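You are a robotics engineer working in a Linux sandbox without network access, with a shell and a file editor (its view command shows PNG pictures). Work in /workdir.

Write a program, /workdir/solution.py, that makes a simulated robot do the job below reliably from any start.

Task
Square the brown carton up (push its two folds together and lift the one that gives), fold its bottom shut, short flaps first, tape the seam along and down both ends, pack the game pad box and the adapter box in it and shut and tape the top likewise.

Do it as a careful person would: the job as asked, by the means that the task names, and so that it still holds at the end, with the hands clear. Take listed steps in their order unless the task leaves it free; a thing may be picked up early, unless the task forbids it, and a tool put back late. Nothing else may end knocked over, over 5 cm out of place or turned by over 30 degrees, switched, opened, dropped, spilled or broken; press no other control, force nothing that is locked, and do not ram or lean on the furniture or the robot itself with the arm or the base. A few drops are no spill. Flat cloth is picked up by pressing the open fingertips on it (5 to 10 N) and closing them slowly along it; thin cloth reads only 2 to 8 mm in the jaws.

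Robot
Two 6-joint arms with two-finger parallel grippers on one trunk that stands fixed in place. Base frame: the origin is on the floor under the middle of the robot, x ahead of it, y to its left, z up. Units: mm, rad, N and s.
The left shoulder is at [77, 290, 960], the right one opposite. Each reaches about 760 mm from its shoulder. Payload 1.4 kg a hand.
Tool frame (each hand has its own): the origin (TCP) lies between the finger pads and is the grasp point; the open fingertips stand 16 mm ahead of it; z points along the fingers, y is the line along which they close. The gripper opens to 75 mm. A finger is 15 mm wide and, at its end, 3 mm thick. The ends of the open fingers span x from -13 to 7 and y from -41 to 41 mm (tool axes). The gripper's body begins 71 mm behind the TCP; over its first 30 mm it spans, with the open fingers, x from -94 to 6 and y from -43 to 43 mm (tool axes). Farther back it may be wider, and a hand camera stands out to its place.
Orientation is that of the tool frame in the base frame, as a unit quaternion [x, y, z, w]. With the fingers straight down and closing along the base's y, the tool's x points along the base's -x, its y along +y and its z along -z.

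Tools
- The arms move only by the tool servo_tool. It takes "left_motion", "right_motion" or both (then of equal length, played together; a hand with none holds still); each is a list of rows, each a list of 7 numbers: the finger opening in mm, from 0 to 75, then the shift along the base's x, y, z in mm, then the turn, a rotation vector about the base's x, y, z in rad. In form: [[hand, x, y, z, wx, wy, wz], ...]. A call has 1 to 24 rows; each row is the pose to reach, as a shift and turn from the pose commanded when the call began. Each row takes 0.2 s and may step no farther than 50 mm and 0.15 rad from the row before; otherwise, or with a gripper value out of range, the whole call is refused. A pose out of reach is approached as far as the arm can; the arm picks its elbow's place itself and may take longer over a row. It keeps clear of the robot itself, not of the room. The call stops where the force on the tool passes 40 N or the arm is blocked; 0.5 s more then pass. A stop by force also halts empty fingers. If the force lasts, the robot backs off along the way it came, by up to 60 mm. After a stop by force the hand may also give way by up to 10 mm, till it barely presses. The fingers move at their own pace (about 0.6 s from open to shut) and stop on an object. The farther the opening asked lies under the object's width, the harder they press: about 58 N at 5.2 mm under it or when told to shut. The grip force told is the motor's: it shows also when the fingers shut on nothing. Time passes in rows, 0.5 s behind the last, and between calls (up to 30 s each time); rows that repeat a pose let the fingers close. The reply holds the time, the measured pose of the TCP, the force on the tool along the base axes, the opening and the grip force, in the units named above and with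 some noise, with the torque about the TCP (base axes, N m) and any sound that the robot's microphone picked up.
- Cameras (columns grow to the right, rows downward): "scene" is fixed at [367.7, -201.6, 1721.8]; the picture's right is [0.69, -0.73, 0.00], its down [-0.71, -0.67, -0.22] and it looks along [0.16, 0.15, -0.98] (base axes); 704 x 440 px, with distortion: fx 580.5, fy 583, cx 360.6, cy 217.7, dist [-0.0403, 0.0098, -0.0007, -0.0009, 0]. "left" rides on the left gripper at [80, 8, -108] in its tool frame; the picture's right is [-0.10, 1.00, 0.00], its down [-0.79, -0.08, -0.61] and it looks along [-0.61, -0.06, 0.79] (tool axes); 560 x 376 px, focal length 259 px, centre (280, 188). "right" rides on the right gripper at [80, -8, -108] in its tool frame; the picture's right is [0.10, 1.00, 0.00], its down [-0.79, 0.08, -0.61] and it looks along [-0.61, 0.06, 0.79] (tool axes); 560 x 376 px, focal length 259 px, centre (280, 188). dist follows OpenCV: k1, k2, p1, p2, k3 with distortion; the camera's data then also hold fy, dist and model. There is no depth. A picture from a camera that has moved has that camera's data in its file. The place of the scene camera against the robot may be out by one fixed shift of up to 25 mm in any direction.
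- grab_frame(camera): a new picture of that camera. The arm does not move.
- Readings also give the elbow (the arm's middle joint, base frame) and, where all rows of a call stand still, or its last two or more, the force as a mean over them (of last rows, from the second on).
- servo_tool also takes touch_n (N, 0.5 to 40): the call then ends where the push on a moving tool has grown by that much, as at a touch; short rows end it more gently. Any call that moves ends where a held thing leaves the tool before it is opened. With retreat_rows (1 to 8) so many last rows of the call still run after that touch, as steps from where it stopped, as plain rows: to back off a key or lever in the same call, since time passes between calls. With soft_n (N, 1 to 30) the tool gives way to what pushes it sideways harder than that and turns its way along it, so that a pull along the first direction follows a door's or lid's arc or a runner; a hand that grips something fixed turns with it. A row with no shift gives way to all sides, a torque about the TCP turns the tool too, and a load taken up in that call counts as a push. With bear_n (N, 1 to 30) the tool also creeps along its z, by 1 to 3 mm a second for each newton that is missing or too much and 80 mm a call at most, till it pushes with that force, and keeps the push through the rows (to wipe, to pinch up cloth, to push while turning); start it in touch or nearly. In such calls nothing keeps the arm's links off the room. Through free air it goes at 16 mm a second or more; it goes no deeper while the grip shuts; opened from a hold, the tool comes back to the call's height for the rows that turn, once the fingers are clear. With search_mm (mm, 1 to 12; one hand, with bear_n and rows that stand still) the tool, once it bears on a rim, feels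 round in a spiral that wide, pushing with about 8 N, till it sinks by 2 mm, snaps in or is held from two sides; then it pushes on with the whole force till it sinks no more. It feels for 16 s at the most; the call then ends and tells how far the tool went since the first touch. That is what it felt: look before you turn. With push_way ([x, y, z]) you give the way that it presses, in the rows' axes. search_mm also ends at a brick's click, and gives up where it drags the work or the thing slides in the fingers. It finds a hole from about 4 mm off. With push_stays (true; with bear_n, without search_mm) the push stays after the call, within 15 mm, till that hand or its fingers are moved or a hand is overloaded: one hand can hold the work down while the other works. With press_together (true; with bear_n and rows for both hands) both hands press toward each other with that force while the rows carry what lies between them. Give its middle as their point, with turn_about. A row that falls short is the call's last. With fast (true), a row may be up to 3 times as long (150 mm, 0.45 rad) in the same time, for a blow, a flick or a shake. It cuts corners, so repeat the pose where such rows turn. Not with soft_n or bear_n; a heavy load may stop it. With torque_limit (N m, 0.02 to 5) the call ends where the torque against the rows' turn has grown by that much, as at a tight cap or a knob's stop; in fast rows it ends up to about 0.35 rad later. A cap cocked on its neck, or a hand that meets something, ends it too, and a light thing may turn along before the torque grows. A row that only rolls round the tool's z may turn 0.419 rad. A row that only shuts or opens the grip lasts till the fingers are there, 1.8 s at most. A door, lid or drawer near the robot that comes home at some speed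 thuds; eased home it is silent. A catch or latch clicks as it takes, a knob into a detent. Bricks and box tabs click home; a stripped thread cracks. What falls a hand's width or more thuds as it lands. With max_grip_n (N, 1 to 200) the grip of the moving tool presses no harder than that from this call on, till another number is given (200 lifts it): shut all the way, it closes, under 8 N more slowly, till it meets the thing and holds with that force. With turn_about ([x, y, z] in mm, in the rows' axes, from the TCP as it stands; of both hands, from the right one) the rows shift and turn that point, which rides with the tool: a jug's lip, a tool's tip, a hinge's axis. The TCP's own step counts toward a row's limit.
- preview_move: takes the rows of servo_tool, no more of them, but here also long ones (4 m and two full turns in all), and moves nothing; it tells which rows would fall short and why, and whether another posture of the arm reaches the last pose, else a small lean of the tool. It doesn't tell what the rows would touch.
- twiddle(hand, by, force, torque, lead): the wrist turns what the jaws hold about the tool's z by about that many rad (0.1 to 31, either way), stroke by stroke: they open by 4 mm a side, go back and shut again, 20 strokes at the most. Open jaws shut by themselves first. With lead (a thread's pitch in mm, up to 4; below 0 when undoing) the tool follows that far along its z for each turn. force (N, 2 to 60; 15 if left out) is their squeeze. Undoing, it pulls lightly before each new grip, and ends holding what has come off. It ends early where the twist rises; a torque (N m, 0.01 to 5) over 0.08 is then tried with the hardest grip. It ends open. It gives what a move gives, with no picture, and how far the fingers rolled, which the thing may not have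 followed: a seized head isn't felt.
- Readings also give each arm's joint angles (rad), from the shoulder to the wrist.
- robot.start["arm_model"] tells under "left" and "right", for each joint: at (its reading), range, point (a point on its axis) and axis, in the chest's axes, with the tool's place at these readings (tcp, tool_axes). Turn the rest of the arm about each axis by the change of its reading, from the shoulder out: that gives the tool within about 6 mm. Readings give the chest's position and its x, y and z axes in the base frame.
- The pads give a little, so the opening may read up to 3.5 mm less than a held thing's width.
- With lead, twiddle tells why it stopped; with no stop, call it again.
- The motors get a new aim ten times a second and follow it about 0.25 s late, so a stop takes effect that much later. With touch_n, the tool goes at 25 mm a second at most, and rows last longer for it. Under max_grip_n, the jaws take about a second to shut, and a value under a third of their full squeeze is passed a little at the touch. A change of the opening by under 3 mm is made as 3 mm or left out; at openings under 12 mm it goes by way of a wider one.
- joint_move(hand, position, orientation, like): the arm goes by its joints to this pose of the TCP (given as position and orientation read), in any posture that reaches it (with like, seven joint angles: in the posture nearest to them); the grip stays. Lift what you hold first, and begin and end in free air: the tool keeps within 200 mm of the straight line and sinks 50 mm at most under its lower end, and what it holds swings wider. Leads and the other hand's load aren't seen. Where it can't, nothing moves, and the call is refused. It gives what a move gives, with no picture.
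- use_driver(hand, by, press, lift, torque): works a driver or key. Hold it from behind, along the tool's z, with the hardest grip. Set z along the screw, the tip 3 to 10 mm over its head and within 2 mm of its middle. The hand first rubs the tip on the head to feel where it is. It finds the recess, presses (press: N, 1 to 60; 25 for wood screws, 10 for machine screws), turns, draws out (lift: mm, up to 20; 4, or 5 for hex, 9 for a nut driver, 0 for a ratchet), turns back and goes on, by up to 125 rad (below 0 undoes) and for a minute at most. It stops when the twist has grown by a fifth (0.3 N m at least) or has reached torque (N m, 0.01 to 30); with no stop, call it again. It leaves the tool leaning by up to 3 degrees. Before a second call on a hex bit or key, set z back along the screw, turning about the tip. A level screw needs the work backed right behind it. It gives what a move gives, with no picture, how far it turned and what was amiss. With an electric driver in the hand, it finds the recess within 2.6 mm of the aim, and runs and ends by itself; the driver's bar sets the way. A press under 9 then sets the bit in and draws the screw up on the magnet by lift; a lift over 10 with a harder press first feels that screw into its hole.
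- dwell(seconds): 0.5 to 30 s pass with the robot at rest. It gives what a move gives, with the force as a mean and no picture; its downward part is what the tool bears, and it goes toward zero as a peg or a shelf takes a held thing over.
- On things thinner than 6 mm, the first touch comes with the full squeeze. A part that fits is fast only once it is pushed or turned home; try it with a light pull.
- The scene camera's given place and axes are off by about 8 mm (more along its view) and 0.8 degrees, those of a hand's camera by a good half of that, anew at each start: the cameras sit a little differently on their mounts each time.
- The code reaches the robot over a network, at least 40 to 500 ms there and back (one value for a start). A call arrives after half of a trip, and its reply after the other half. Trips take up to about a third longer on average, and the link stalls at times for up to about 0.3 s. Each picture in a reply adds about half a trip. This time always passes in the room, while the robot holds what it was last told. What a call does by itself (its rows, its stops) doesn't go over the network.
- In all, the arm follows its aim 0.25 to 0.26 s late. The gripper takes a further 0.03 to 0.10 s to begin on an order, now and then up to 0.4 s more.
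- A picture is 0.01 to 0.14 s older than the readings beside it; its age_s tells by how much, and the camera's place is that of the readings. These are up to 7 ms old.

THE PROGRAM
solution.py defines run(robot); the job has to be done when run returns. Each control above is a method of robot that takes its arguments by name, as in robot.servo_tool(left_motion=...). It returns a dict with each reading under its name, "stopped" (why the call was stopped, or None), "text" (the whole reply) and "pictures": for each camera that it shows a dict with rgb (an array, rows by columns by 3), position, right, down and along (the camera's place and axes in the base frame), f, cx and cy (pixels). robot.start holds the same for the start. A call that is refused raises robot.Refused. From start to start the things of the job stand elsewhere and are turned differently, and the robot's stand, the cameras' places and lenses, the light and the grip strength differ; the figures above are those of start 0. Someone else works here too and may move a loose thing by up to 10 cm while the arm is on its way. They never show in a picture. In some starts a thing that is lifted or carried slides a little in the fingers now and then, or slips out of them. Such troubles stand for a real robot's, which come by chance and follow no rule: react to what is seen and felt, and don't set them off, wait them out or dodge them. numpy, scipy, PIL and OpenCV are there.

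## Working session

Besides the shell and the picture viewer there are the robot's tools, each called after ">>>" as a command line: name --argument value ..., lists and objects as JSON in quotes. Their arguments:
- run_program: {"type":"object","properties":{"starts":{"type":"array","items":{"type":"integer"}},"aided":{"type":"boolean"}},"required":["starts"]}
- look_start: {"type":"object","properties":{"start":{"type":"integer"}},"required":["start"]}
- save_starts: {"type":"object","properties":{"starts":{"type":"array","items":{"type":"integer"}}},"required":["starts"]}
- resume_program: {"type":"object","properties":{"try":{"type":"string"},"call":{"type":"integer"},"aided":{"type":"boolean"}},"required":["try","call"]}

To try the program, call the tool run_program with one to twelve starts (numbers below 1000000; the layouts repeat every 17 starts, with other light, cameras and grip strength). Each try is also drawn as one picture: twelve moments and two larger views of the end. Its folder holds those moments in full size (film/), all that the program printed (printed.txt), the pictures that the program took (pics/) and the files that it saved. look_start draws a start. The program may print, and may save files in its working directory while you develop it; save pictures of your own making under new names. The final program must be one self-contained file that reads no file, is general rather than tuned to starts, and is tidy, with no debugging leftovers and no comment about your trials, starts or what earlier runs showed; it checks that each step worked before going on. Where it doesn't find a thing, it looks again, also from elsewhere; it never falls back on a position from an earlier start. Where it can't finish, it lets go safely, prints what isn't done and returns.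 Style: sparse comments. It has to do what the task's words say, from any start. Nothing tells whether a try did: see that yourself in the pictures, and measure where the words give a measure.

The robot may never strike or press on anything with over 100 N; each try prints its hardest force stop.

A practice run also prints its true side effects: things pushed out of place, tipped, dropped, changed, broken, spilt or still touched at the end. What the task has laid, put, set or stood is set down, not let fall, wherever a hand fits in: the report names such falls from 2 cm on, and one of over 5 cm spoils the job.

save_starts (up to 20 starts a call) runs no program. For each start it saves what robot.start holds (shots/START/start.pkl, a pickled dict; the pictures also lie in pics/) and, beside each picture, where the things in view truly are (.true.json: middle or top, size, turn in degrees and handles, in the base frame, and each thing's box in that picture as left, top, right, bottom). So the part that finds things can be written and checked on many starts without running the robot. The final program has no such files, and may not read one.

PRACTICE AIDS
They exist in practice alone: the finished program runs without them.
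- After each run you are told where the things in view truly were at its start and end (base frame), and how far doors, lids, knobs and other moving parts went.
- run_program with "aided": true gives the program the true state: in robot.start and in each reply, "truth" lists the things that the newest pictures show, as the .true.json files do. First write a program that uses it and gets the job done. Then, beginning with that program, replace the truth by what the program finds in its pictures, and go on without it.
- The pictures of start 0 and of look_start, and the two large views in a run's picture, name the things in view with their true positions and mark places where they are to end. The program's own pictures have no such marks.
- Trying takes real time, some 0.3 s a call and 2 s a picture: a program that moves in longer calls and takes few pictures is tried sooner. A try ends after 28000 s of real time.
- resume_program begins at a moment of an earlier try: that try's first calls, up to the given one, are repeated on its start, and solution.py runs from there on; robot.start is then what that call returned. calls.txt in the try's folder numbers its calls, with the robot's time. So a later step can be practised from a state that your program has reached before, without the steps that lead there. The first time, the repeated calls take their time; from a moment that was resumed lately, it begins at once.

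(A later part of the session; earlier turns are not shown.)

```bash
cd /workdir && cat prog/3_see.py prog/4_things.py
```

```text
# ---------------------------------------------------------------- pictures

GREY, TABLE, CARD, BLUE, GREEN, TAPE, RED, UNSEEN = range(8)
TINTS = np.array([(0, -0.03), (-0.43, -0.2), (0.2, -0.35), (-0.55, 0.5), (-0.74, -0.46), (0.4, -0.8), (0.85, -0.05)],
                 np.float32)


def tints(rgb):
    """Log red and log blue over green, freed of the camera's colour cast, and the green itself."""
    logs = np.log(cv2.GaussianBlur(rgb.astype(np.float32), (0, 0), 0.7) + 4)
    tint = logs[..., [0, 2]] - logs[..., [1]]
    good = (rgb.max(2) < 245) & (rgb.max(2) > 25)
    count = np.histogram2d(*tint[good].T, 200, [[-1, 1], [-1, 1]])[0]
    count = np.log1p(cv2.GaussianBlur(count, (0, 0), 2.5))
    score = 0
    for kind, weight in ((GREY, 1), (TABLE, 1), (CARD, 0.7)):
        i, j = np.round(TINTS[kind] * 100).astype(int) + 65
        score = score + weight * count[i:i + 71, j:j + 71]
    cast = (np.array(np.unravel_index(score.argmax(), score.shape)) - 35) / 100
    return tint - cast.astype(np.float32), np.exp(logs[..., 1])


class View:
    """A picture with its camera's place: `told` as the robot gives it, `T` as it truly is."""

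    def __init__(self, camera, picture):
        self.camera = camera
        axes = np.c_[picture["right"], picture["down"], picture["along"]]
        self.told = self.T = pose(picture["position"], Rotation.from_matrix(axes).as_matrix())
        self.f = vec(picture["f"], picture.get("fy", picture["f"]))
        self.centre = vec(picture["cx"], picture["cy"]) - 0.5
        self.dist = np.array(picture.get("dist", np.zeros(5)), float)
        self.tint, self.light = tints(picture["rgb"])
        self.kind = ((self.tint[:, :, None] - TINTS) ** 2).sum(-1).argmin(-1).astype(np.uint8)

    def project(self, points, T=None):
        T = self.T if T is None else T
        p = (np.asarray(points, float) - T[:3, 3]) @ T[:3, :3]
        x, y = np.moveaxis(np.clip(p[..., :2] / np.maximum(p[..., 2:], 1), -30, 30), -1, 0)
        k1, k2, p1, p2, k3 = self.dist
        r = np.minimum(x * x + y * y, 1)
        s = 1 + r * (k1 + r * (k2 + r * k3))
        return np.stack([x * s + 2 * p1 * x * y + p2 * (r + 2 * x * x),
                         y * s + p1 * (r + 2 * y * y) + 2 * p2 * x * y], -1) * self.f + self.centre

    def kinds(self, points):
        """The kind of colour in which each point of a two-dimensional array shows."""
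        return sample(self.kind, self.project(points), UNSEEN)

    def cover(self, blocks, T=None):
        mask = np.zeros(self.kind.shape, np.uint8)
        for corners in self.project(blocks, T):
            cv2.fillConvexPoly(mask, cv2.convexHull(np.round(corners * 16).astype(np.int32)), 1, shift=4)
        return mask


def sample(image, pixels, outside=0, smooth=False):
    p = np.asarray(pixels, np.float32)
    return cv2.remap(image, p[..., 0], p[..., 1], cv2.INTER_LINEAR if smooth else cv2.INTER_NEAREST,
                     borderMode=cv2.BORDER_CONSTANT, borderValue=outside)


def between(blocks, corner, t):
    points = blocks.reshape(-1, 3)
    return points[corner[:, 0]] * (1 - t[:, None]) + points[corner[:, 1]] * t[:, None]


def outline(view, T, blocks, inside, outside, reach, spacing=5.0):
    """Pairs points on the blocks' outline with the nearest place where the inside colours meet the outside ones."""
    pixels = view.project(blocks, T)
    ends = pixels[:, EDGES].reshape(-1, 2, 2)
    count = (np.minimum(np.linalg.norm(ends[:, 1] - ends[:, 0], axis=1), 1500) // spacing).astype(int)
    edge = np.repeat(np.arange(len(ends)), count)
    if not len(edge):
        return None
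    t = np.concatenate([(np.arange(n) + 0.5) / n for n in count if n])
    corner = (edge // len(EDGES) * 8)[:, None] + EDGES[edge % len(EDGES)]
    p = view.project(between(blocks, corner, t), T)
    normal = (ends[edge, 1] - ends[edge, 0])[:, ::-1] * (1, -1)
    normal /= np.linalg.norm(normal, axis=1, keepdims=True)
    normal *= np.sign(((p - pixels.mean(1)[edge // len(EDGES)]) * normal).sum(1) + 1e-6)[:, None]
    free = sample(view.cover(blocks, T), p[:, None] + vec(1.3, 4, 8)[:, None] * normal[:, None], 1).max(1) == 0
    if not free.any():
        return None
    corner, t, p, normal = corner[free], t[free], p[free], normal[free]
    steps = np.arange(-reach - 4, reach + 4.1, 0.5)
    line = p[:, None] + steps[:, None] * normal[:, None]
    kind, tint = sample(view.kind, line, UNSEEN), sample(view.tint, line, smooth=True)
    n = len(steps) - 17
    inner, outer = np.isin(kind, inside), np.isin(kind, outside)
    light = sample(view.light, line, 1, smooth=True)[..., None]
    colour = light * np.exp(tint)
    way = tint[:, 14:14 + n] - tint[:, 3:3 + n]
    middle = np.log((colour[:, 14:14 + n] + colour[:, 3:3 + n]) / (light[:, 14:14 + n] + light[:, 3:3 + n]))
    before, after = (((tint[:, k:k + n] - middle) * way).sum(-1) for k in (8, 9))
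    hit = (before < 0) & (after >= 0) & inner[:, 3:3 + n] & outer[:, 14:14 + n]
    found = hit.any(1)
    i = np.where(hit, abs(steps[8:8 + n]), 1e9).argmin(1)[found]
    a, b = before[found, i], after[found, i]
    seen = p[found] + (steps[i + 8] + 0.5 * a / (a - b))[:, None] * normal[found]
    return corner[found], t[found], normal[found], seen


def fit(model, guess, spread, reaches=(14, 7, 3, 2)):
    """Fits the numbers that model() turns into (view, camera pose, blocks, inside, outside) items. Returns them,
    their uncertainty and each item's count of matching outline points."""
    guess, spread = np.array(guess, float), np.array(spread, float)
    u = np.zeros(len(guess))
    for reach in reaches:
        pairs = [outline(*item, reach) for item in model(guess + u * spread)]

        def misses(u):
            return [((view.project(between(blocks, *pair[:2]), T) - pair[3]) * pair[2]).sum(1) if pair else np.zeros(0)
                    for (view, T, blocks, _, _), pair in zip(model(guess + u * spread), pairs)]

        for _ in range(2):
            r = np.concatenate(misses(u))
            J = np.array([np.concatenate(misses(u + d)) - r for d in 1e-3 * np.eye(len(u))]).T / 1e-3
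            weight = 0.2 / (1 + (r / max(0.25 * reach, 0.8)) ** 2)
            H = J.T * weight @ J + np.eye(len(u))
            u = u - np.linalg.solve(H, J.T @ (weight * r) + u)
    unsure = np.sqrt(np.diag(np.linalg.inv(H))) * spread
    return guess + u * spread, unsure, np.array([(abs(r) < 1.6).sum() for r in misses(u)])


def search(views, marks, guess, reach, steps):
    """The (x, y, yaw) on a grid round the guess at which the marks show their colours best, and how well."""
    xs, ys, yaws = (g + np.arange(-(r // s), r // s + 1) * s for g, r, s in zip(guess, reach, steps))
    spots, each = np.array([(x, y, 0) for x in xs for y in ys]), np.arange(len(marks))
    best = -np.inf, None, None
    for yaw in yaws:
        points = spots[:, None] + at(placed(0, 0, yaw), marks[:, :3])
        worth = np.array([marks[each, 3 + view.kinds(points)].mean(1) for view in views])
        away = np.linalg.norm((np.c_[spots[:, :2], [yaw] * len(spots)] - guess) / np.maximum(reach, 1), axis=1)
        score = worth.mean(0) - 0.02 * away
        k = score.argmax()
        best = max(best, (score[k], worth[:, k].max(), (*spots[k, :2], yaw)))
    return np.array(best[2]), best[1]


def marks_on(blocks, count, *colours):
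    """Points on the blocks, each with what it is worth to see it in each kind of colour."""
    chosen = np.array(blocks)[np.arange(count) % len(blocks)]
    share = 0.5 + 0.47 * np.sin(np.random.default_rng(0).uniform(-1.6, 1.6, (count, 1, 3)))
    worth = np.full(8, -0.4)
    worth[[TABLE, GREY, UNSEEN]] = -1, 0, 0
    worth[list(colours)] = 1
    return np.c_[chosen[:, 0] + (share @ (chosen[:, [4, 2, 1]] - chosen[:, :1]))[:, 0], np.tile(worth, (count, 1))]


class TableMap:
    """Where the table's top has been seen, in cells of 4 mm."""
    XS, YS = np.arange(60, 1100, 4.0), np.arange(-860, 640, 4.0)

    def __init__(self, views):
        cells = np.stack(np.meshgrid(self.XS, self.YS, TABLE_Z), -1)[:, :, 0]
        self.bare = sum((view.kinds(cells) == TABLE).astype(int) for view in views) >= 2
        xs, ys = self.XS[self.bare.sum(0) > 60], self.YS[self.bare.sum(1) > 45]
        require(len(xs) and len(ys), "the table is not to be seen")
        self.near, self.right, self.left = xs[0], ys[0], ys[-1]

    def kinds(self, points):
        return sample(np.where(self.bare, TABLE, GREY).astype(np.uint8), (points[..., :2] - (self.XS[0], self.YS[0])) / 4)


# ---------------------------------------------------------------- things

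def disc(x, y, radius, low, high, count=10):
    half = radius * math.tan(math.pi / 2 / count)
    return np.array([at(placed(x, y, 180 * k / count, 0), span((-radius, -half, low), (radius, half, high)))
                     for k in range(count)])


class Thing:
    """Stands at `place` (x, y, yaw); `shape` holds further numbers of its looks, known to within `doubt`. After a
    move whose outcome is open, `maybe` lists the states that it may be in."""
    shape = doubt = np.zeros(0)
    UNSURE, SHOWN, STRAY, LOST = (2, 2, 3), 0.25, 0.33, (220, 220, 180)
    WEIGHT, MIDDLE = 0.0, np.zeros(3)
    grip = home = glimpse = None

    def __init__(self, name, place):
        self.name, self.place, self.on_table, self.maybe = name, vec(*place), True, []

    @property
    def T(self):
        return placed(*self.place)

    def blocks(self):
        return at(self.T, self.hull())

    def hold(self, x, pitch, side, tilt=0):
        """The tool's pose on it at x; side 1 has the camera toward -x, and the fingers point toward +x and down."""
        R = aim((cos(pitch), 0, -sin(pitch)), -side * vec(sin(pitch), 0, cos(pitch)))
        return pose((x, *self.core), spin(X, tilt) @ R)

    def moved(self, place):
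        return np.linalg.norm(np.r_[(self.place - place)[:2], 2 * wrap(self.place[2] - place[2])])

    def taken(self, grip):
        self.on_table, self.grip = False, grip
        self.home = self.place if self.home is None else self.home

    def fell(self, x, y):
        self.on_table, self.place, self.maybe = True, vec(x, y, self.place[2]), [{}]

    def colours(self, views):
        """The share of its marks that show their colour in the best view, and of those that show the bare table."""
        marks = self.marks(self.shape)
        points = at(self.T, marks[None, :, :3])
        worth = np.array([marks[np.arange(len(marks)), 3 + view.kinds(points)[0]] for view in views])
        return (worth > 0).mean(1).max(), (worth == -1).sum() / max((worth != 0).sum(), 1)

    def fitted(self, views, place):
        """A copy of it as it best fits the views near this place, its count of matches, its uncertainty and how well
        its colours show."""
        def model(p):
            return [(view, view.T, at(placed(*p[:3]), blocks), inside, outside)
                    for blocks, inside, outside in self.parts(p[3:]) for view in views]

        p, unsure, matches = fit(model, np.r_[place, self.shape], np.r_[12, 12, 6, self.doubt])
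        other = copy(self)
        other.place, other.shape, other.maybe = p[:3], p[3:], []
        shown, bare = other.colours(views)
        log('   locate', self.name, [v.camera for v in views], p, 'shown', shown, 'bare', bare, 'unsure', unsure[:3], matches.sum())
        return other, matches.sum() * (shown > self.SHOWN and bare < self.STRAY), unsure[:3], shown - bare

    def searched(self, views, reach):
        place, _ = search(views, self.marks(self.shape), self.place, reach, (10, 10, 6))
        return self.fitted(views, search(views, self.marks(self.shape), place, (8, 8, 6), (4, 4, 2))[0])

    def merit(self, views, matches, shown):
        return (matches + 5) * shown

    def guesses(self, views, reach):
        """Fits at its last place and round it, or the best fit of any state that it may be in; the first is expected."""
        fits = []
        for changes in self.maybe:
            state = copy(self)
            vars(state).update(changes)
            for found in (state.fitted(views, state.place), state.searched(views, self.LOST)):
                fits.append((found[0].merit(views, found[1], found[3]) * (1.2 if changes is self.maybe[0] else 1), found))
        if fits:
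            yield max(fits, key=lambda f: f[0])[1]
        else:
            yield self.fitted(views, self.place)
            yield self.searched(views, reach)

    def adopt(self, other, matches, unsure, shown):
        sure = matches >= 20 and (unsure < self.UNSURE).all() and (shown > 0.45 or not self.maybe)
        if sure:
            vars(self).update(vars(other))
        return sure

    def locate(self, views, reach):
        for other, matches, unsure, shown in self.guesses(views, reach):
            self.glimpse = other.place if matches >= 20 or shown > 0.45 else None
            if self.adopt(other, matches, unsure, shown):
                return True
        return False

    def still_there(self, views):
        """Whether it shows at or near its last place; a poor view does to confirm that."""
        other, matches, unsure, shown = self.fitted(views, self.place)
        return self.adopt(other, matches, unsure, shown) or matches >= 15 and self.moved(other.place) < 10


class Box(Thing):
    LOST, SQUEEZE, HAND, SPOTS = (260, 260, 90), 15, "left", (0, -25, 25)
    label_up = True

    def __init__(self, name, place, size, colour):
        super().__init__(name, place)
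        self.size, self.colour = vec(*size), colour

    @property
    def width(self):
        return self.size[1]

    @property
    def core(self):
        return 0, self.size[2] - 4

    def grips(self):
        shift = 14 + self.size[0] / 11
        return [self.hold(-side * shift, 90 - side * lean, side) for lean in (0, 6) for side in (1, -1)]

    def fell(self, x, y):
        super().fell(x, y)
        flat = np.sort(self.size)[::-1]
        self.maybe = [{"size": size, "label_up": up} for size, up in ((flat, True), (flat, False), (flat[[0, 2, 1]], False))]

    def top(self, low, high):
        return span((*low, 1), (*high, 1.005)) * self.size

    def hull(self):
        return span((-0.5, -0.5, 0), (0.5, 0.5, 1))[None] * self.size

    def balls(self):
        return np.array([(k * (self.size[0] / 2 - 28), 0, 24, 36) for k in (-1, 0, 1)])

    def parts(self, shape):
        if not self.label_up:
            return [(self.hull(), [self.colour, GREY], [TABLE, CARD])]
        return [(self.hull(), [self.colour], [TABLE, CARD]),
                (self.top((-0.4, -0.41), (0.4, 0.41))[None], [GREY], [self.colour, TABLE])]

    def marks(self, shape):
        ends = [self.top((0.42 * s, -0.5), (0.49 * s, 0.5)) for s in (-1, 1)]
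        middle = marks_on([self.top((-0.37, -0.36), (0.37, 0.36))], 20, GREY if self.label_up else self.colour)
        return np.vstack([marks_on(ends, 30, self.colour), middle])


class Gun(Thing):
    """The tape gun on its side: x runs from the handle to the head, and the roller lays tape toward -y. Upside down
    it is its own mirror image, with its side plate on top."""
    ROLLER, MIDDLE, WEIGHT, SQUEEZE = vec(140, -50.5, 29), vec(8, -8, 29), 4.6, 200
    LOST, HAND, SPOTS = (260, 260, 180), "right", (-90, -110, -130)
    HANDLE = span((-152, -29.5, 15), (-26, -6.5, 43))[None]
    width, upside_down = 23, False

    @property
    def core(self):
        return self.as_it_lies(vec(0, -18, 23))[1:]

    def as_it_lies(self, points):
        return points * (1, -1, 1) if self.upside_down else points

    def grips(self):
        return [self.hold(-64 - 6 * side - 20 * self.upside_down, pitch, side)
                for pitch in (90, 80, 70, 60, 105) for side in (1, -1)]

    def fell(self, x, y):
        super().fell(x, y)
        self.maybe = [{"upside_down": False}, {"upside_down": True}]

    def hull(self):
        return self.as_it_lies(np.concatenate([[span((-153, -30, 0), (0, -6, 46)), span((70, -63, 0), (153, -10, 56))],
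                                               disc(36.5, 8.5, 54, 0, 58, 4)]))

    def balls(self):
        balls = np.array([(-135, -18, 29, 22), (-95, -18, 29, 22), (36.5, 8.5, 29, 58), (100, -30, 29, 36),
                          (135, -45, 14, 21), (135, -45, 44, 21)])
        return np.c_[self.as_it_lies(balls[:, :3]), balls[:, 3]]

    def parts(self, shape):
        parts = [(self.HANDLE, [RED], [TABLE]), (disc(36.5, 8.5, 53.5, 5, 53), [TAPE, CARD], [TABLE]),
                 (disc(36.5, 8.5, 36, 52.8, 53), [RED], [TAPE, CARD]), (disc(139, -51, 11.5, 5, 53, 4), [GREY], [TABLE])]
        return [(self.as_it_lies(blocks), *colours) for blocks, *colours in parts]

    def marks(self, shape):
        ring = [at(placed(36.5, 8.5, yaw, 0), span((39, -6, 52), (51, 6, 53))) for yaw in range(0, 360, 20)]
        if self.upside_down:
            marks = [([span((-152, -29.5, 15), (-55, -6.5, 43))], 28, RED), (ring[1:9], 24, TAPE),
                     ([span((-35, -28, 53), (100, -10, 54))], 10)]
        else:
            marks = [(self.HANDLE, 24, RED), (disc(36.5, 8.5, 32, 52, 53), 20, RED), (ring, 18, TAPE)]
        return np.vstack([marks_on(self.as_it_lies(np.array(blocks)), *more) for blocks, *more in marks])


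class Leaflet(Thing):
    """The standing card behind the work, about the middle of its front edge."""

    def hull(self):
        return np.array([block(vec(0, -210, 0), vec(96, 0, 265), 420 * Y, vec(150, 0, -54))])

    def marks(self):
        before = [span((-20, -205, 0), (-2, 205, 0))] + [span((0, 213 * s, 0), (25, 235 * s, 0)) for s in (-1, 1)]
        return np.vstack([marks_on(before[:1] * 3 + before, 60, TABLE),
                          marks_on([span((2, -205, 0), (20, 205, 0)), span((2, -205, 0), (150, 205, 0))], 60, GREY)])


def carton_panels(square=90.0, up=(0, 0, 0, 0), down=0):
    """Walls and flaps about the tube's middle; the upper flaps' angles in the order -x, -y, +x, +y."""
    c, s = 80 * cos(square), 80 * sin(square)
    folds = [vec(-s, 110 + c, 0), vec(-s, c - 110, 0), vec(s, -110 - c, 0), vec(s, 110 - c, 0)]
    panels = []
    for k in range(4):
        a, b, half = folds[k], folds[(k + 1) % 4], (51, 47)[k % 2]
        e = unit(b - a)
        n, over = vec(e[1], -e[0], 0), 3 * (k % 2) * e
        panels.append(block(a - over - half * Z, b - a + 2 * over, 3 * n, 2 * half * Z))
        for end, angle in ((Z, up[k]), (-Z, down)):
            face = n * cos(angle) + end * sin(angle)
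            panels.append(block(a + 3 * e + 1.5 * (n - face) + half * end, b - a - 6 * e, 3 * face,
                                80 * (end * cos(angle) - n * sin(angle))))
    return np.array(panels)


LYING, ON_LEGS, UPRIGHT = range(3)
NEAR, RIGHT, FAR, LEFT = 1, 2, 3, 4


class Carton(Thing):
    """Its shape is the angle of its walls and those of the four upper flaps. Lying, it is placed by the middle of
    the wall that it lies on, and the tube runs along x; standing, its seam runs along y."""
    UNSURE, SHOWN, STRAY, LOST = (3.5, 4.5, 2), 0.12, 0.1, (180, 180, 48)
    taped = False

    def __init__(self, place):
        super().__init__("carton", place)
        self.stance, self.shape, self.doubt = LYING, vec(2, 0, 0, 0, 0), vec(0.1, 0.1, 0.1, 0.1, 0.1)

    def panels(self, shape):
        if self.stance == LYING:
            return at(pose((0, -80 * cos(shape[0]), 3 + 80 * sin(shape[0])), np.c_[Z, Y, -X]), carton_panels(shape[0]))
        return carton_panels(shape[0], shape[1:], 90 * (self.stance == UPRIGHT)) + (self.height - 47) * Z

    @property
    def height(self):
        return 99.5 if self.stance == UPRIGHT else 178.0

    @property
    def mouth(self):
        """The middle of the mouth, level with the creases of the short flaps."""
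        return placed(*self.place, TABLE_Z + self.height)

    def hull(self):
        return self.panels(self.shape)

    def parts(self, shape):
        return [(self.panels(shape), [CARD, TAPE], [TABLE])]

    def marks(self, shape):
        return marks_on(self.panels(shape), 200, CARD, TAPE)

    def merit(self, views, matches, shown):
        """The more card and the less table its outline takes in, the better."""
        counts = sum(np.bincount(view.kind[view.cover(self.blocks()) > 0], minlength=8) for view in views)
        return matches * (counts[CARD] + counts[TAPE] - 3 * counts[TABLE])
```

```bash
cd /workdir && cat prog/5_job.py prog/a_run.py
```

```text
# ---------------------------------------------------------------- the workplace

SCENE_SPREAD = np.r_[16, 16, 22, np.radians([0.8, 0.8, 0.8])]
CAMERA = {h: vec(80, 8 * SIDE[h], -108) for h in HANDS}
CLEAR_SIGHT = unit((-0.3, 0, 0.95))


def parked(hand, bearing, radius=172):
    return tip_at(SHOULDER[hand] + vec(radius * cos(bearing), radius * sin(bearing), 30), pointing(bearing + 10, 85))


def out_of_sight(eye):
    """The pose in which the parked right arm hides the least of the work from a camera at this place."""
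    rays = np.array([unit(point - eye) for point in product(range(280, 561, 40), range(-280, 81, 40), (740, 900))])

    def cost(bearing, radius):
        middles, radii = arm_balls("right", joints_for("right", parked("right", bearing, radius)), hand_balls("right", 75))
        hidden = np.linalg.norm(np.cross(rays[:, None], middles - eye), axis=-1) < radii
        return hidden.any(1).mean() - bearing / 1500 + radius / 8000

    return parked("right", *min(product(range(-35, -126, -15), (172, 300)), key=lambda c: cost(*c)))


class Job:
    """The robot, what it knows of the things on the table, and its ways of finding them."""

    def __init__(self, robot):
        self.robot, self.arms, self.scene_errors = robot, Arms(robot), np.zeros(6)
        self.left, self.right = self.arms.left, self.arms.right
        self.carton, self.gun = Carton((420, -80, 0)), Gun("tape gun", (430, -490, 0))
        self.boxes = [Box("game pad box", (440, 170, 0), (135, 56, 40), BLUE),
                      Box("adapter box", (440, 230, 0), (90, 55, 50), GREEN)]
        self.edge, self.left.rest, self.right.rest = None, parked("left", -5), parked("right", -35)
        self.room = np.array([span((0, -900, 0), (900, 900, 810)), span((0, 385, 0), (900, 900, 2000)),
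                              span((520, -500, 0), (900, 250, 1020))])

    def blocks(self, *but):
        things = [thing for thing in (self.carton, self.gun, *self.boxes) if thing.on_table and thing not in but]
        return np.concatenate([self.room] + [thing.blocks() for thing in things])

    def travel(self, grip=None, **goals):
        self.arms.travel(self.blocks(), grip, **goals)

    def park(self, *hands, grip=None):
        self.travel(grip, **{h: self.arms[h].rest for h in hands})

    def look(self, camera):
        view = View(camera, self.arms.take(self.robot.grab_frame(camera=camera))["pictures"][camera])
        if camera in HANDS:
            view.posture, view.mount = self.arms[camera].posture(), inv(self.arms[camera].read) @ view.told
        view.T = self.camera_pose(view)
        return view

    def camera_pose(self, view, errors=None):
        if view.camera == "scene":
            return nudged(view.told, self.scene_errors if errors is None else errors)
        arm = self.arms[view.camera]
        errors = arm.errors if errors is None else errors
        return nudged(arm.true(view.posture, errors) @ view.mount, errors[9:])

    def viewpoints(self, hand, target, near, far, count, facing=Z, within=60, aside=0.25):
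        """Free poses, as (joint angles, pose), from which the hand's camera sees the target beside the fingers."""
        arm, chance, blocks, found = self.arms[hand], self.arms.chance, self.blocks(), []
        for _ in range(max(60 * count, 3000)):
            R = pointing(chance.uniform(-140, 140), chance.uniform(20, 115)) @ rot(Z * chance.uniform(-2.2, 2.2))
            sight = R @ unit(CLEAR_SIGHT + Y * chance.uniform(-aside, aside))
            T = pose(target - sight * chance.uniform(near, far) - R @ CAMERA[hand], R)
            if sight @ facing < -cos(within) and arm.margin(T) > 0.15:
                q = joints_for(hand, T)
                if self.arms.room(hand, q, blocks, 75).min() > 25:
                    found.append((q, T))
                    if len(found) == count:
                        break
        return found

    def find(self, thing, *hands, reach=(130, 130, 30)):
        """Looks for a thing from above and, if need be, moves these hands out of the way and looks with them."""
        if thing.locate([self.look("scene")], reach):
            return
        views = []
        for k, h in enumerate(hands * 5):
            place = thing.glimpse if k % 2 and thing.glimpse is not None else thing.place
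            target = at(placed(*place), thing.hull().mean((0, 1)))
            for _, T in self.viewpoints(h, target, 300, 460, 1, within=45 if thing.maybe else 60):
                self.travel(**{h: T})
            views = views[-1:] + [self.look(h)]
            found = thing.locate(views + [self.look("scene")], reach)
            self.park(h)
            if found:
                return
            reach = np.maximum(reach, (200, 200, 48))
        raise Failed(f"the {thing.name} is not to be found")

    def approach(self, thing, goals, grip, cameras=("scene",)):
        """Brings the hands to the poses that goals() gives for the thing's place, anew if it is moved meanwhile."""
        first, hidden = thing.place, False
        for _ in range(4):
            before, poses = thing.place, goals()
            self.travel(grip, **poses)
            views = [self.look(camera) for camera in cameras]
            if not (thing.still_there(views) or hidden and thing.colours(views)[1] < thing.STRAY):
                self.park(*poses)
                self.find(thing, *poses)
                hidden = thing.moved(before) < 15
            elif thing.moved(before) < 12:
                return
            require(thing is not self.carton or thing.moved(first) < 40, "the carton has been moved")
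        raise Failed(f"the {thing.name} does not stay in its place")

    def confirm(self, thing, *cameras):
        """A last look before the fingers touch it."""
        _, bare = thing.colours([self.look(camera) for camera in cameras])
        log('   confirm', thing.name, bare)
        require(bare < thing.STRAY + 0.1, f"the {thing.name} has been moved")

    def lift(self, hand, thing, grip, height):
        """Takes a thing that lies under the hand."""
        arms, arm, T = self.arms, self.arms[hand], thing.T @ grip
        arms.go(step=13, **{hand: shifted(T, 24 * Z)})
        arms.settle(**{hand: shifted(T, 24 * Z)})
        self.confirm(thing, hand)
        arms.go(step=8, rest=1, **{hand: shifted(arm.aim, -24 * Z)})
        log('   lift', thing.name, arm.tip - at(T, TIP))
        require(arms.miss(**{hand: T}) < 11, f"the fingers do not get down beside the {thing.name}")
        arms.fingers(options={"max_grip_n": thing.SQUEEZE}, **{hand: 0})
        require(abs(arm.width - thing.width) < 8, f"the {thing.name} is not between the fingers")
        thing.taken(grip)
        arm.carry(thing)
        arms.go(step=12, **{hand: shifted(T, height * Z)})
        require(abs(arm.width - thing.width) < 8, f"the {thing.name} has slipped out")

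    def lay(self, hand, place):
        """Sets down what the hand holds over this place."""
        arms, thing = self.arms, self.arms[hand].held
        T = placed(*place) @ thing.grip
        arms.go(step=10, rest=1, **{hand: [shifted(T, 14 * Z), shifted(T, 2 * Z)]})
        arms[hand].carry()
        thing.on_table, thing.place = True, place
        arms.go(step=5, rest=1, **{hand: T})
        arms.fingers(options={"max_grip_n": 200}, **{hand: min(thing.width + 32, 75)})
        arms.go(**{hand: shifted(T, 75 * Z)})

    def set_aside(self, hand, place):
        self.travel(**{hand: shifted(placed(*place) @ self.arms[hand].held.grip, 60 * Z)})
        self.lay(hand, place)

    def crowding(self, thing, place, *but):
        """By how much the thing would come too near to others or to the table's edge at this place."""
        balls = thing.balls()
        middles = at(placed(*place), balls[:, :3])
        tight = 20 - (distances(middles, self.blocks(thing, *but)[1:]) - balls[:, 3]).min()
        return 5 * max(tight, 0) + 3 * max(self.edge + 40 - middles[:, 0].min(), 0)

    def reaches(self, thing, place):
        """Whether the hand can take the thing from above at this place."""
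        blocks, hand = self.blocks(thing)[1:], thing.HAND
        ways = ([shifted(placed(*place) @ grip, z * Z) for z in (0, 75)] for grip in thing.grips())
        return any(self.arms[hand].margin(*way) > 0 and self.arms.ease(hand, way, blocks, 75) > -0.08 for way in ways)

    def haul(self, thing, goal):
        """Drags a thing to this place with a leaning hand."""
        arms, hand, width, plan = self.arms, thing.HAND, min(thing.width + 34, 75), []

        def way(*hold):
            T = thing.T @ thing.hold(*hold)
            low = at(T, [TIP + s * (width / 2 + 3) * Y for s in (-1, 1)])[:, 2].min()
            T = backed(T, max(TABLE_Z + 5 - low, 0) / -T[2, 2])
            there = shifted(T, np.r_[(goal - thing.place)[:2], 3])
            return {hand: [backed(T, 75), backed(T, 30), T, there, backed(there, 75)]}

        def above():
            plan[:] = self.easiest(product(thing.SPOTS, range(45, 136, 15), (1, -1), range(-36, 37, 9)), way, thing, width=width,
                                   cost=lambda x, pitch, side, tilt: (abs(pitch - 90) + 3 * abs(tilt) + abs(x) / 3) / 1000)
            return {hand: way(*plan)[hand][0]}

        self.approach(thing, above, {hand: width}, ("scene", hand))
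        _, near, T, there, away = way(*plan)[hand]
        arms.go(step=12, **{hand: near})
        arms.settle(**{hand: near})
        arms.go(step=8, rest=1, **{hand: shifted(arms[hand].aim, (T - near)[:3, 3])})
        arms.fingers(options={"max_grip_n": 15}, **{hand: 0})
        log('   haul', thing.name, thing.place, goal, arms[hand].tip - at(T, TIP), arms[hand].width)
        require(arms[hand].width > 12, f"the {thing.name} is not between the fingers")
        thing.taken(None)
        thing.fell(*goal[:2])
        arms.go(step=8, rest=2, **{hand: there})
        arms.fingers(options={"max_grip_n": 200}, **{hand: width})
        arms.go(step=10, **{hand: away})
        self.find(thing, hand)

    def fetch(self, thing):
        """Drags a thing that has got out of an upright hand's reach back into it."""
        def cost(place):
            out = np.linalg.norm((at(placed(*place), thing.SPOTS[0] * X) - SHOULDER[thing.HAND])[:2])
            return (max(out - 440, 0) + thing.moved(place) / 4
                    + sum(self.crowding(thing, thing.place + t * (place - thing.place)) for t in (0.5, 1)))

        for _ in range(4):
            if self.reaches(thing, thing.place):
                return
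            self.haul(thing, min((thing.place + far * vec(cos(a), sin(a), 0) for far in (50, 90, 130, 170)
                                  for a in range(0, 360, 20)), key=cost))
        raise Failed(f"the {thing.name} does not come within reach")

    def easiest(self, options, ways, *but, width=60, cost=lambda *option: 0):
        """The option whose ways (lists of poses, by hand) leave the arms enough room at the least cost."""
        blocks, best = self.blocks(*but)[1:], (np.inf, None)
        for option in sorted(options, key=lambda option: cost(*option)):
            if cost(*option) >= best[0]:
                break
            ease = min(self.arms.ease(h, poses, blocks, width) for h, poses in ways(*option).items())
            best = min(best, (cost(*option) + max(0.12 - ease, 0) + 5 * max(0.03 - ease, 0), option), key=lambda b: b[0])
        log('   easiest', best[1], best[0] - cost(*best[1]))
        require(best[0] - cost(*best[1]) < 1.2, "the hands have no room for their work")
        return best[1]

    def calibrate(self):
        """Learns the errors of the arms and the cameras from many views of the flat carton. Returns the views."""
        self.right.rest = out_of_sight(self.look("scene").T[:3, 3])
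        self.park(*HANDS)
        views, flat = [self.look("scene")], self.carton.hull()
        self.carton.place, _ = search(views, self.carton.marks(self.carton.shape), self.carton.place, (220, 200, 50), (12, 12, 5))
        for h in HANDS:
            choice = self.viewpoints(h, at(self.carton.T, (0, -80, 0)), 280, 400, 200)
            picked = choice[:1]
            while len(picked) < min(10, len(choice)):
                picked.append(max(choice, key=lambda c: min(
                    np.linalg.norm((c[0] - q) * (1.5, 1.5, 1.5, 1, 1, 0.5)) for q, _ in picked)))
            for k, (_, T) in enumerate(sorted(picked, key=lambda c: c[0][5] * SIDE[h])):
                self.travel(**{h: T})
                views += [self.look(camera) for camera in ([h, "scene"] if h == "right" and k % 2 else [h])]
            self.park(h)
        views.append(self.look("scene"))
        parts = {"scene": slice(3, 9), "left": slice(9, 24), "right": slice(24, 39)}

        def model(p):
            blocks = at(placed(*p[:3]), flat)
            return [(v, self.camera_pose(v, p[parts[v.camera]]), blocks, [CARD], [TABLE]) for v in views]

        p, _, matches = fit(model, np.r_[self.carton.place, np.zeros(6), Arm.USUAL, Arm.USUAL],
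                            np.r_[40, 40, 10, SCENE_SPREAD, Arm.SPREAD, Arm.SPREAD], (45, 30, 14, 7, 3, 2, 2))
        log('calibrated', p[:3], matches)
        first, last = matches[[0, -1]]
        poor = sum(count < 35 for count, view in zip(matches, views) if view.camera in HANDS)
        if min(first, last) < max(25, 0.75 * max(first, last)) or poor > 5:
            return None
        self.scene_errors, self.left.errors, self.right.errors = (p[part] for part in parts.values())
        self.carton.place = p[:3]
        for view in views:
            view.T = self.camera_pose(view)
        return views

    def survey(self):
        for thing in (self.gun, *self.boxes):
            thing.on_table = False
        views = self.calibrate() or self.calibrate() or self.calibrate()
        require(views, "the flat carton is not to be found")
        table, leaflet = TableMap(views), Leaflet("leaflet", (680, -130, 0))
        leaflet.place, worth = search([table], leaflet.marks(), leaflet.place, (176, 176, 30), (8, 8, 3))
        if worth < 0.6:
            leaflet.place = vec(table.near + 380, -130, 0)
        self.edge = table.near
        room = [span((table.near, table.right, 0), (1200, table.left, TABLE_Z)),
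                span((-300, table.left - 10, 0), (1200, 900, 2000)), *leaflet.blocks()]
        for thing, hand in ((self.gun, "right"), *((box, "left") for box in self.boxes)):
            self.find(thing, hand, reach=(200, 170, 42))
            thing.on_table = True
        self.room = np.array(room)
        log('room', table.near, table.left, table.right, leaflet.place, worth)


# ---------------------------------------------------------------- the whole job

STEPS = (("find the things", Job.survey),
         ("square the carton up", square_up),
         ("stand it bottom up", stand_up),
         ("fold the bottom's short flaps", fold_bottom_short_flaps),
         ("shut and tape the bottom", seal),
         ("turn the carton over", turn_over),
         ("pack the game pad box", pack_game_pad),
         ("pack the adapter box", pack_adapter),
         ("fold the top's short flaps", fold_top_short_flaps),
         ("shut and tape the top", seal),
         ("put the tape gun back", put_gun_back))


def start_afresh(job):
    job.park(*HANDS, grip={h: 75 for h in HANDS if not job.arms[h].held})
    for h in HANDS:
        job.arms.recentre(h)


def withdraw(job):
    """Frees the hands after a mishap, sets down what they still hold and parks them."""
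    arms, troubles = job.arms, suppress(Failed, job.robot.Refused)
    for arm in (job.left, job.right):
        if arm.held and arm.width < 12:
            arm.held.fell(*(arm.now @ inv(arm.held.grip))[:2, 3])
            arm.carry()
        if not arm.held and arm.grip == 0 and arm.width > 1.2:
            with troubles:
                arms.fingers(**{arm.hand: min(arm.width + 30, 75)})
    with troubles:
        arms.go(step=10, **{h: arms[h].now for h in HANDS})
    for h in HANDS:
        if arms.miss(**{h: arms[h].rest}) > 30:
            with troubles:
                T = arms[h].now if arms[h].held else backed(arms[h].now, 45)
                arms.go(step=10, **{h: [T, shifted(leaned(h, T, 5), 45 * Z)]})
    for h in HANDS:
        if arms[h].held:
            with troubles:
                job.set_aside(h, gun_rest(job) if arms[h].held is job.gun else arms[h].held.place)
    with troubles:
        start_afresh(job)


def attempt(job, what, step, times=5):
    for _ in range(times):
        try:
            require(not (job.left.held or job.right.held), "a hand is not free")
            if job.left.astray or job.right.astray:
                start_afresh(job)
            step(job)
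            return True
        except Exception as trouble:
            print(f"Trying to {what}: {trouble}.")
            withdraw(job)
    return False


def run(robot):
    job = Job(robot)
    for k, (what, step) in enumerate(STEPS):
        if not attempt(job, what, step):
            left = [what for what, _ in STEPS[k:-1]]
            if not attempt(job, *STEPS[-1], times=1):
                left.append(STEPS[-1][0])
            if left:
                print("Not done: " + "; ".join(left) + ".")
                return
    print("The carton is packed and taped.")
```

```bash
cd /workdir && cat prog/7_flaps.py prog/9_pack.py
```

```text
# ---------------------------------------------------------------- folding the flaps

def on_short_flap(C, hand, angle, off=0.0, force=0.0, x=0.0):
    out = Y * SIDE[hand]
    along, normal = Z * cos(angle) - out * sin(angle), out * cos(angle) + Z * sin(angle)
    R = pointing(-90 * SIDE[hand], np.interp(angle, (0, 90, 135), (42, 50, 62)))
    T = C @ tip_at(x * X + 110 * out + 55 * along + (6 + off) * normal, R)
    return loaded(hand, T, (-force * C[:3, :3] @ normal, TIP))


def push_short_flaps(job, grip, left_x, left_end):
    """Pushes both short flaps in at once, so far that they spring back level, and leaves the hands on them."""
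    arms, carton, x = job.arms, job.carton, {"left": left_x, "right": 0}
    carry(job, work_place(job, 400, -7, 100))
    job.approach(carton, lambda: {h: on_short_flap(carton.mouth, h, 0, 40, 0, x[h]) for h in HANDS}, grip)
    C, end = carton.mouth, {"left": left_end, "right": 152}
    arms.go(rest=1, **{h: on_short_flap(C, h, 0, 12, 0, x[h]) for h in HANDS})
    job.confirm(carton, "scene")
    steps = [(3, 1), (10, 1), *((angle, 3) for angle in range(20, 141, 10)), (152, 4)]
    arms.go(step=6, **{h: [on_short_flap(C, h, min(angle, end[h]), 0, force, x[h]) for angle, force in steps] for h in HANDS})
    log('short', *(at(inv(C), arms[h].tip) for h in HANDS))
    require(arms.miss(**{h: on_short_flap(C, h, end[h], 0, 0, x[h]) for h in HANDS}) < 15, "a short flap does not fold")
    arms.wait(9)
    carton.shape[[RIGHT, LEFT]] = 86
    return C


def off_short_flap(C, hand):
    return [on_short_flap(C, hand, angle) for angle in (130, 110, 90, 70)] + [on_short_flap(C, hand, 60, 50)]


def fold_bottom_short_flaps(job):
    C = push_short_flaps(job, {h: 75 for h in HANDS}, 0, 152)
    job.arms.go(step=8, **{h: off_short_flap(C, h) for h in HANDS})
    job.park("left")
    job.find(job.carton, "left")


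def fold_top_short_flaps(job):
    """The boxes keep the left flap from being bent far enough, so it is held down till the far long flap catches it."""
    arms, carton = job.arms, job.carton
    if carton.shape[FAR] > 15:
        return
    C = push_short_flaps(job, {"left": 0, "right": 75}, -25, 105)
    holding = loaded("left", C @ tip_at(vec(-30, 66, 0), pointing(-90, 38)), (-4 * Z, TIP))
    arms.go(step=8, rest=1, left=holding, right=off_short_flap(C, "right"))
    arms.go(right=shifted(arms.right.aim, vec(0, -50, 70)))

    def tucking(angle, twist, out=56):
        return pinching(at(carton.mouth, (81.5, -62, 4)), carton.place[2], 90 - angle, -1, twist, out)

    twist, = job.easiest([(t,) for t in range(-35, -9, 5)], lambda t: {"right": [tucking(0, t, 112), tucking(0, t), tucking(54, t)]},
                         carton, cost=lambda t: abs(t + 20) / 1000)
    job.approach(carton, lambda: {"right": tucking(0, twist, 112)}, {"right": 40})
    pinch(job, [tucking(0, twist)])
    arms.go(step=5, turn=0.04, right=[loaded("right", tucking(angle, twist), (-3 * Z, np.zeros(3)), torque=-0.5 * C[:3, 1])
                                      for angle in (15, 30, 42, 54)])
    arms.wait(5)
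    require(job.right.width > 1.2, "the long flap has slipped out")
    arms.go(right=tucking(31, twist), step=5, turn=0.05, rest=1)
    arms.fingers(right=30)
    arms.go(right=tucking(29, twist, 115), step=10)
    arms.go(left=[backed(arms.left.aim, 20), shifted(backed(arms.left.aim, 60), 20 * Z)], step=10)
    carton.shape[FAR] = 29
    job.park("left")
    job.find(carton, "left")


class LongFlap:
    """The far flap with the left hand's shut fingers, or the near one with the right hand's open fingers, at
    `along` on the seam."""

    def __init__(self, C, hand, along, pitches):
        self.hand, self.out, self.pitches = hand, C[:3, 0] * SIDE[hand], pitches
        self.crease = at(C, (80 * SIDE[hand], along, 4))
        self.heading = math.degrees(math.atan2(C[1, 0], C[0, 0])) + (-140 if hand == "left" else 0)

    def normal(self, angle):
        return self.out * cos(angle) + Z * sin(angle)

    def touch(self, angle, radius, off=0.0, force=0.0, push=None):
        tip = self.crease + radius * self.normal(angle + 90) + (8 + off) * self.normal(angle)
        T = tip_at(tip, pointing(self.heading, np.interp(angle, (10, 70), self.pitches)))
        return loaded(self.hand, T, (-force * self.normal(angle if push is None else push), TIP))

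    def read(self, arms):
        """The flap's angle and the fingertips' distance from its crease."""
        d = arms[self.hand].tip - self.crease
        radius = math.sqrt(max((d @ self.out) ** 2 + d[2] ** 2 - 64, 1))
        return math.degrees(math.atan2(-d @ self.out, d[2]) + math.atan2(8, radius)), radius


def first_touch(angle):
    return min(angle, 45) if angle > 15 else -4


def fold(job, flap, back, height):
    """Folds a long flap down in small steps, while the other hand backs the carton at this height."""
    arms, side = job.arms, FAR if flap.hand == "left" else NEAR
    angle, force, radius = first_touch(job.carton.shape[side]), 4.2, 58
    home, backing = flap.crease, at(back.touch(0, height, -1), TIP)
    arms.go(step=8, **{flap.hand: [flap.touch(0, 58, 13), flap.touch(angle, 58, 5 if side == FAR else 8)],
                       back.hand: [back.touch(0, height, 10), back.touch(0, height, 1)]})
    for _ in range(18):
        push = max(angle, 0) + 3
        sideways = force * cos(push)
        arms.go(step=8, **{flap.hand: flap.touch(min(angle + 11, 88), 58 + np.clip((58 - radius) / 2, -8, 8), 0, force, push),
                           back.hand: back.touch(0, height, -1, max(sideways - 0.25 * force * sin(push), 0))})
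        give = (arms[back.hand].tip - backing) @ back.out
        flap.crease = home - flap.out * (max(give, -4) + 0.9 * sideways)
        angle, radius = flap.read(arms)
        force = np.clip(-arms[flap.hand].exerted() @ flap.normal(angle), 4.8, 9)
        log('   fold', flap.hand, angle, radius, force, give)
        require(abs(give) < 35 and 20 < radius < 90, "the carton gives way under a long flap")
        job.carton.shape[side] = max(job.carton.shape[side], angle / 2)
        if angle > 78:
            flap.crease = home - flap.out * max(give, -4)
            arms.go(step=8, rest=2, **{flap.hand: flap.touch(90, 56, 0, 9), back.hand: back.touch(0, height, 6)})
            return
    raise Failed("a long flap does not fold")


def straddling(C, z=0.0, force=0.0, x=0.0, y=75.0):
    """The left hand's open fingers on both long flaps."""
    return loaded("left", C @ tip_at(vec(x, y, 13 + z), pointing(-90, 52)), (-force * Z, TIP))


def long_flaps(C, along, right_pitches):
    return LongFlap(C, "left", along, (30, 40)), LongFlap(C, "right", along, right_pitches)


def fold_far_flap(job):
    """Bends the far long flap down and lets it spring back half way."""
    arms, carton = job.arms, job.carton

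    def beside():
        far, near = long_flaps(carton.mouth, 0, (40, 40))
        return {"left": far.touch(0, 60, 30), "right": near.touch(0, 40, 35)}

    job.approach(carton, beside, {"left": 0, "right": 75})
    far, near = long_flaps(carton.mouth, 0, (40, 40))
    fold(job, far, near, 24)
    arms.wait(6)
    arms.go(step=10, left=[far.touch(70, 58, 5), far.touch(45, 58, 20), far.touch(10, 40, 30)], right=near.touch(0, 40, 35))
    carton.shape[FAR] = 52


def fold_near_flap(job):
    """Folds the near long flap down and keeps it there till the left hand holds both."""
    arms, carton = job.arms, job.carton

    def beside():
        far, near = long_flaps(carton.mouth, -50, (76, 66))
        return {"left": far.touch(0, 10, 30), "right": near.touch(0, 70, 30)}

    job.approach(carton, beside, {"left": 0, "right": 75})
    far, near = long_flaps(carton.mouth, -50, (76, 66))
    fold(job, near, far, -6)
    carton.shape[NEAR] = 90
    arms.go(left=shifted(far.touch(0, 20, 25), 50 * Y))
    hold_shut(job)
    arms.go(step=10, right=[near.touch(90, 56), near.touch(90, 56, 50)])


def hold_shut(job):
    arms, carton = job.arms, job.carton
    job.approach(carton, lambda: {"left": straddling(carton.mouth, 75)}, {"left": 75})
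    C = carton.mouth
    arms.go(step=7, rest=2, left=[straddling(C, *step) for step in ((45, 0, -3), (25, 3, -6), (5, 6, -6), (0, 10, -4), (0, 16, -2))])
    log('straddle', at(inv(C), arms.left.tip))
    require(arms.miss(left=straddling(C)) < 25 and at(inv(C), arms.left.tip)[2] < 24, "the long flaps do not lie flat")
    carton.shape[[NEAR, FAR]] = 90


# ---------------------------------------------------------------- turning over and packing

DIAGONAL = math.degrees(math.atan2(83, 113))


def on_edge(hand, B, pitch, off=0.0, force=0.0):
    """Open fingertips on both sides of an upright edge of the carton, whose walls have their middle at B."""
    s = SIDE[hand]
    corner, out = vec(83 * s, 113 * s, -21), unit((s, s, 0))
    d = spin(Z, 16 * s) @ -out
    y = np.cross(Z, d)
    y *= np.sign(y @ vec(s, -s, 0))
    T = B @ tip_at(corner - 34 * y * (1, -1, 0) + off * out, pointing(math.degrees(math.atan2(d[1], d[0])), pitch))
    return loaded(hand, T, (-force * B[:3, :3] @ unit(corner * (1, 1, 0)) + Z * force / 12, TIP))


def packing_place(job):
    return work_place(job, 380, -5 - DIAGONAL, 80)


def turn_over(job):
    """Holds the carton between two opposite edges and rolls it over about the line through them."""
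    arms, carton = job.arms, job.carton
    goal = packing_place(job)

    def holding(x, y, z, heading, roll, left, right, off=0.0, force=0.0):
        B = pose((x, y, z), spin(Z, heading) @ spin(Y, roll) @ spin(Z, DIAGONAL)) @ pose(21 * Z)
        return {"left": on_edge("left", B, left, off, force), "right": on_edge("right", B, right, off, force)}

    def move(steps, **options):
        poses = [holding(*step) for step in steps]
        arms.go(**{h: [pair[h] for pair in poses] for h in HANDS}, **options)

    def standing(up=0.0):
        return vec(*carton.place[:2], TABLE_Z + carton.height - 68 + up, carton.place[2] - DIAGONAL, 0, 35, 38)

    job.find(carton, *HANDS)
    if carton.stance == UPRIGHT:
        return
    job.approach(carton, lambda: holding(*standing(15)[:6], 54, 55), {h: 68 for h in HANDS})
    start = standing()
    move([(*start, 35), (*start, 6)], step=10, rest=1)
    job.confirm(carton, "scene")
    move([(*start, 0, 1), (*start, 0, 6)], step=2, rest=2)
    stops = [start] + [vec(*goal[:2], *stop) for stop in (
        (900, 10, 0, 30, 32), (925, 10, 30, 22, 20), (932, 10, 60, 0, 0), (930, 5, 90, -20, -22), (915, 0, 120, -25, -25),
        (890, -4, 150, -30, -30), (835, -5, 180, -42, -42), (792, -5, 180, -48, -48))]
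    stops[1][:2] = (start[:2] + goal[:2]) / 2
    upright = {"stance": UPRIGHT, "place": goal, "shape": vec(carton.shape[0], 0, 0, 0, 0),
               "doubt": vec(1, 3, 3, 5, 3), "taped": False}
    for a, b in zip(stops, stops[1:]):
        carton.maybe = [upright, {}] if a[4] < 100 else [upright]
        move([(*(a + t * (b - a)), 0, 6) for t in np.linspace(0, 1, 7)[1:]], step=10, turn=0.07, rest=1)
        log('  roll', b[4], *(np.r_[at(inv(holding(*b)[h]), arms[h].tip) - TIP, np.linalg.norm(arms[h].exerted())] for h in HANDS))
        require(b is stops[-1] or arms.miss(**holding(*b)) < 26, "the carton has slipped from between the hands")
    end = stops[-1]
    move([(*end, 0, 1), (*end, 10), (*(end + vec(0, 0, 50, 0, 0, 0, 0)), 45)], step=5)
    vars(carton).update(upright)
    job.park(*HANDS)
    job.find(carton, *HANDS)


def over_mouth(carton):
    return carton.mouth @ pose((0, 0, 128), spin(Y, -20) @ aim(-Z, -Y))


def lies_inside(job, box):
    """Looks into the carton for the box's colour."""
    job.travel(left=over_mouth(job.carton))
    floor = np.stack(np.meshgrid(np.arange(-75, 76, 5), np.arange(-105, 106, 5), -55), -1)[:, :, 0]
    share = max((job.look(camera).kinds(at(job.carton.mouth, floor)) == box.colour).mean() for camera in ("left", "scene"))
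    log('  inside', box.name, share)
    return share > 0.015


def put_in(job, box, lane):
    """Sets a box down in this lane of the carton, toward its left end."""
    arms, carton, plan = job.arms, job.carton, []

    def inside(x, y, z, lean):
        """The hand with the box's underside z over the carton's floor."""
        R = spin(Y, -lean) @ spin(Z, math.copysign(90, -box.grip[0, 0])) @ box.grip[:3, :3]
        return carton.mouth @ pose((x, y, 3 - carton.height + box.size[2] + z), R)

    def above():
        job.fetch(box)
        plan[:] = job.easiest(enumerate(box.grips()), lambda k, grip: {"left": [shifted(box.T @ grip, z * Z) for z in (0, 70)]},
                              box, width=75, cost=lambda k, grip: k / 60)
        return {"left": shifted(box.T @ plan[1], 70 * Z)}

    job.find(box, "left")
    job.approach(box, above, {"left": 75}, ("scene", "left"))
    job.lift("left", box, plan[1], 70)
    raised = (leaned("left", shifted(arms.left.aim, 135 * Z), lean) for lean in range(10, 60, 5))
    arms.go(left=next(T for T in raised if arms.left.margin(T) > 0.05), step=25)
    lean = 8 if lane > 0 else 2
    job.approach(carton, lambda: {"left": inside(-30, 0, 205, 22)}, {})
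    try:
        arms.go(step=10, rest=1, left=[inside(0, 0, 195, 20), inside(0, -8, 112, 10), inside(0.8 * lane, -10, 62, lean + 1),
                                       inside(lane, 4, 38, lean)])
        arms.go(left=inside(lane, 4, -3, lean), step=5, rest=2)
        log('  down', at(inv(inside(lane, 4, 0, lean)), arms.left.tip) - TIP, arms.left.width)
        require(arms.miss(left=inside(lane, 4, 0, lean)) < 15, f"the {box.name} does not get down to the carton's floor")
        arms.fingers(left=box.width + 12, options={"max_grip_n": 200})
        arms.left.carry()
    finally:
        arms.go(step=12, left=[inside(lane, 4, 45, lean), inside(lane / 2, 0, 75, lean + 2), inside(0, 0, 112, 10),
                               inside(0, 0, 200 if arms.left.held else 178, 20)])


def pack(job, box, lane):
    carry(job, packing_place(job), 26)
    job.park("right")
    if box.on_table and not (box.maybe and lies_inside(job, box)):
        put_in(job, box, lane)
    box.on_table = not lies_inside(job, box)
    if box.on_table:
        box.fell(*job.carton.place[:2])
    job.park("left")
    require(not box.on_table, f"the {box.name} is not in the carton")


def pack_game_pad(job):
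    pack(job, job.boxes[0], 42)


def pack_adapter(job):
    pack(job, job.boxes[1], -28)


def put_gun_back(job):
    gun = job.gun
    if gun.home is not None:
        inward = np.r_[unit((SHOULDER["right"] - gun.home)[:2]), 0]
        short = next((d for d in range(0, 200, 15) if job.reaches(gun, gun.home + d * inward)), 0)
        move_gun(job, gun.home + short * inward, 20)
        if gun.moved(gun.home) > 40:
            job.haul(gun, gun.home)
    job.park(*HANDS)
```

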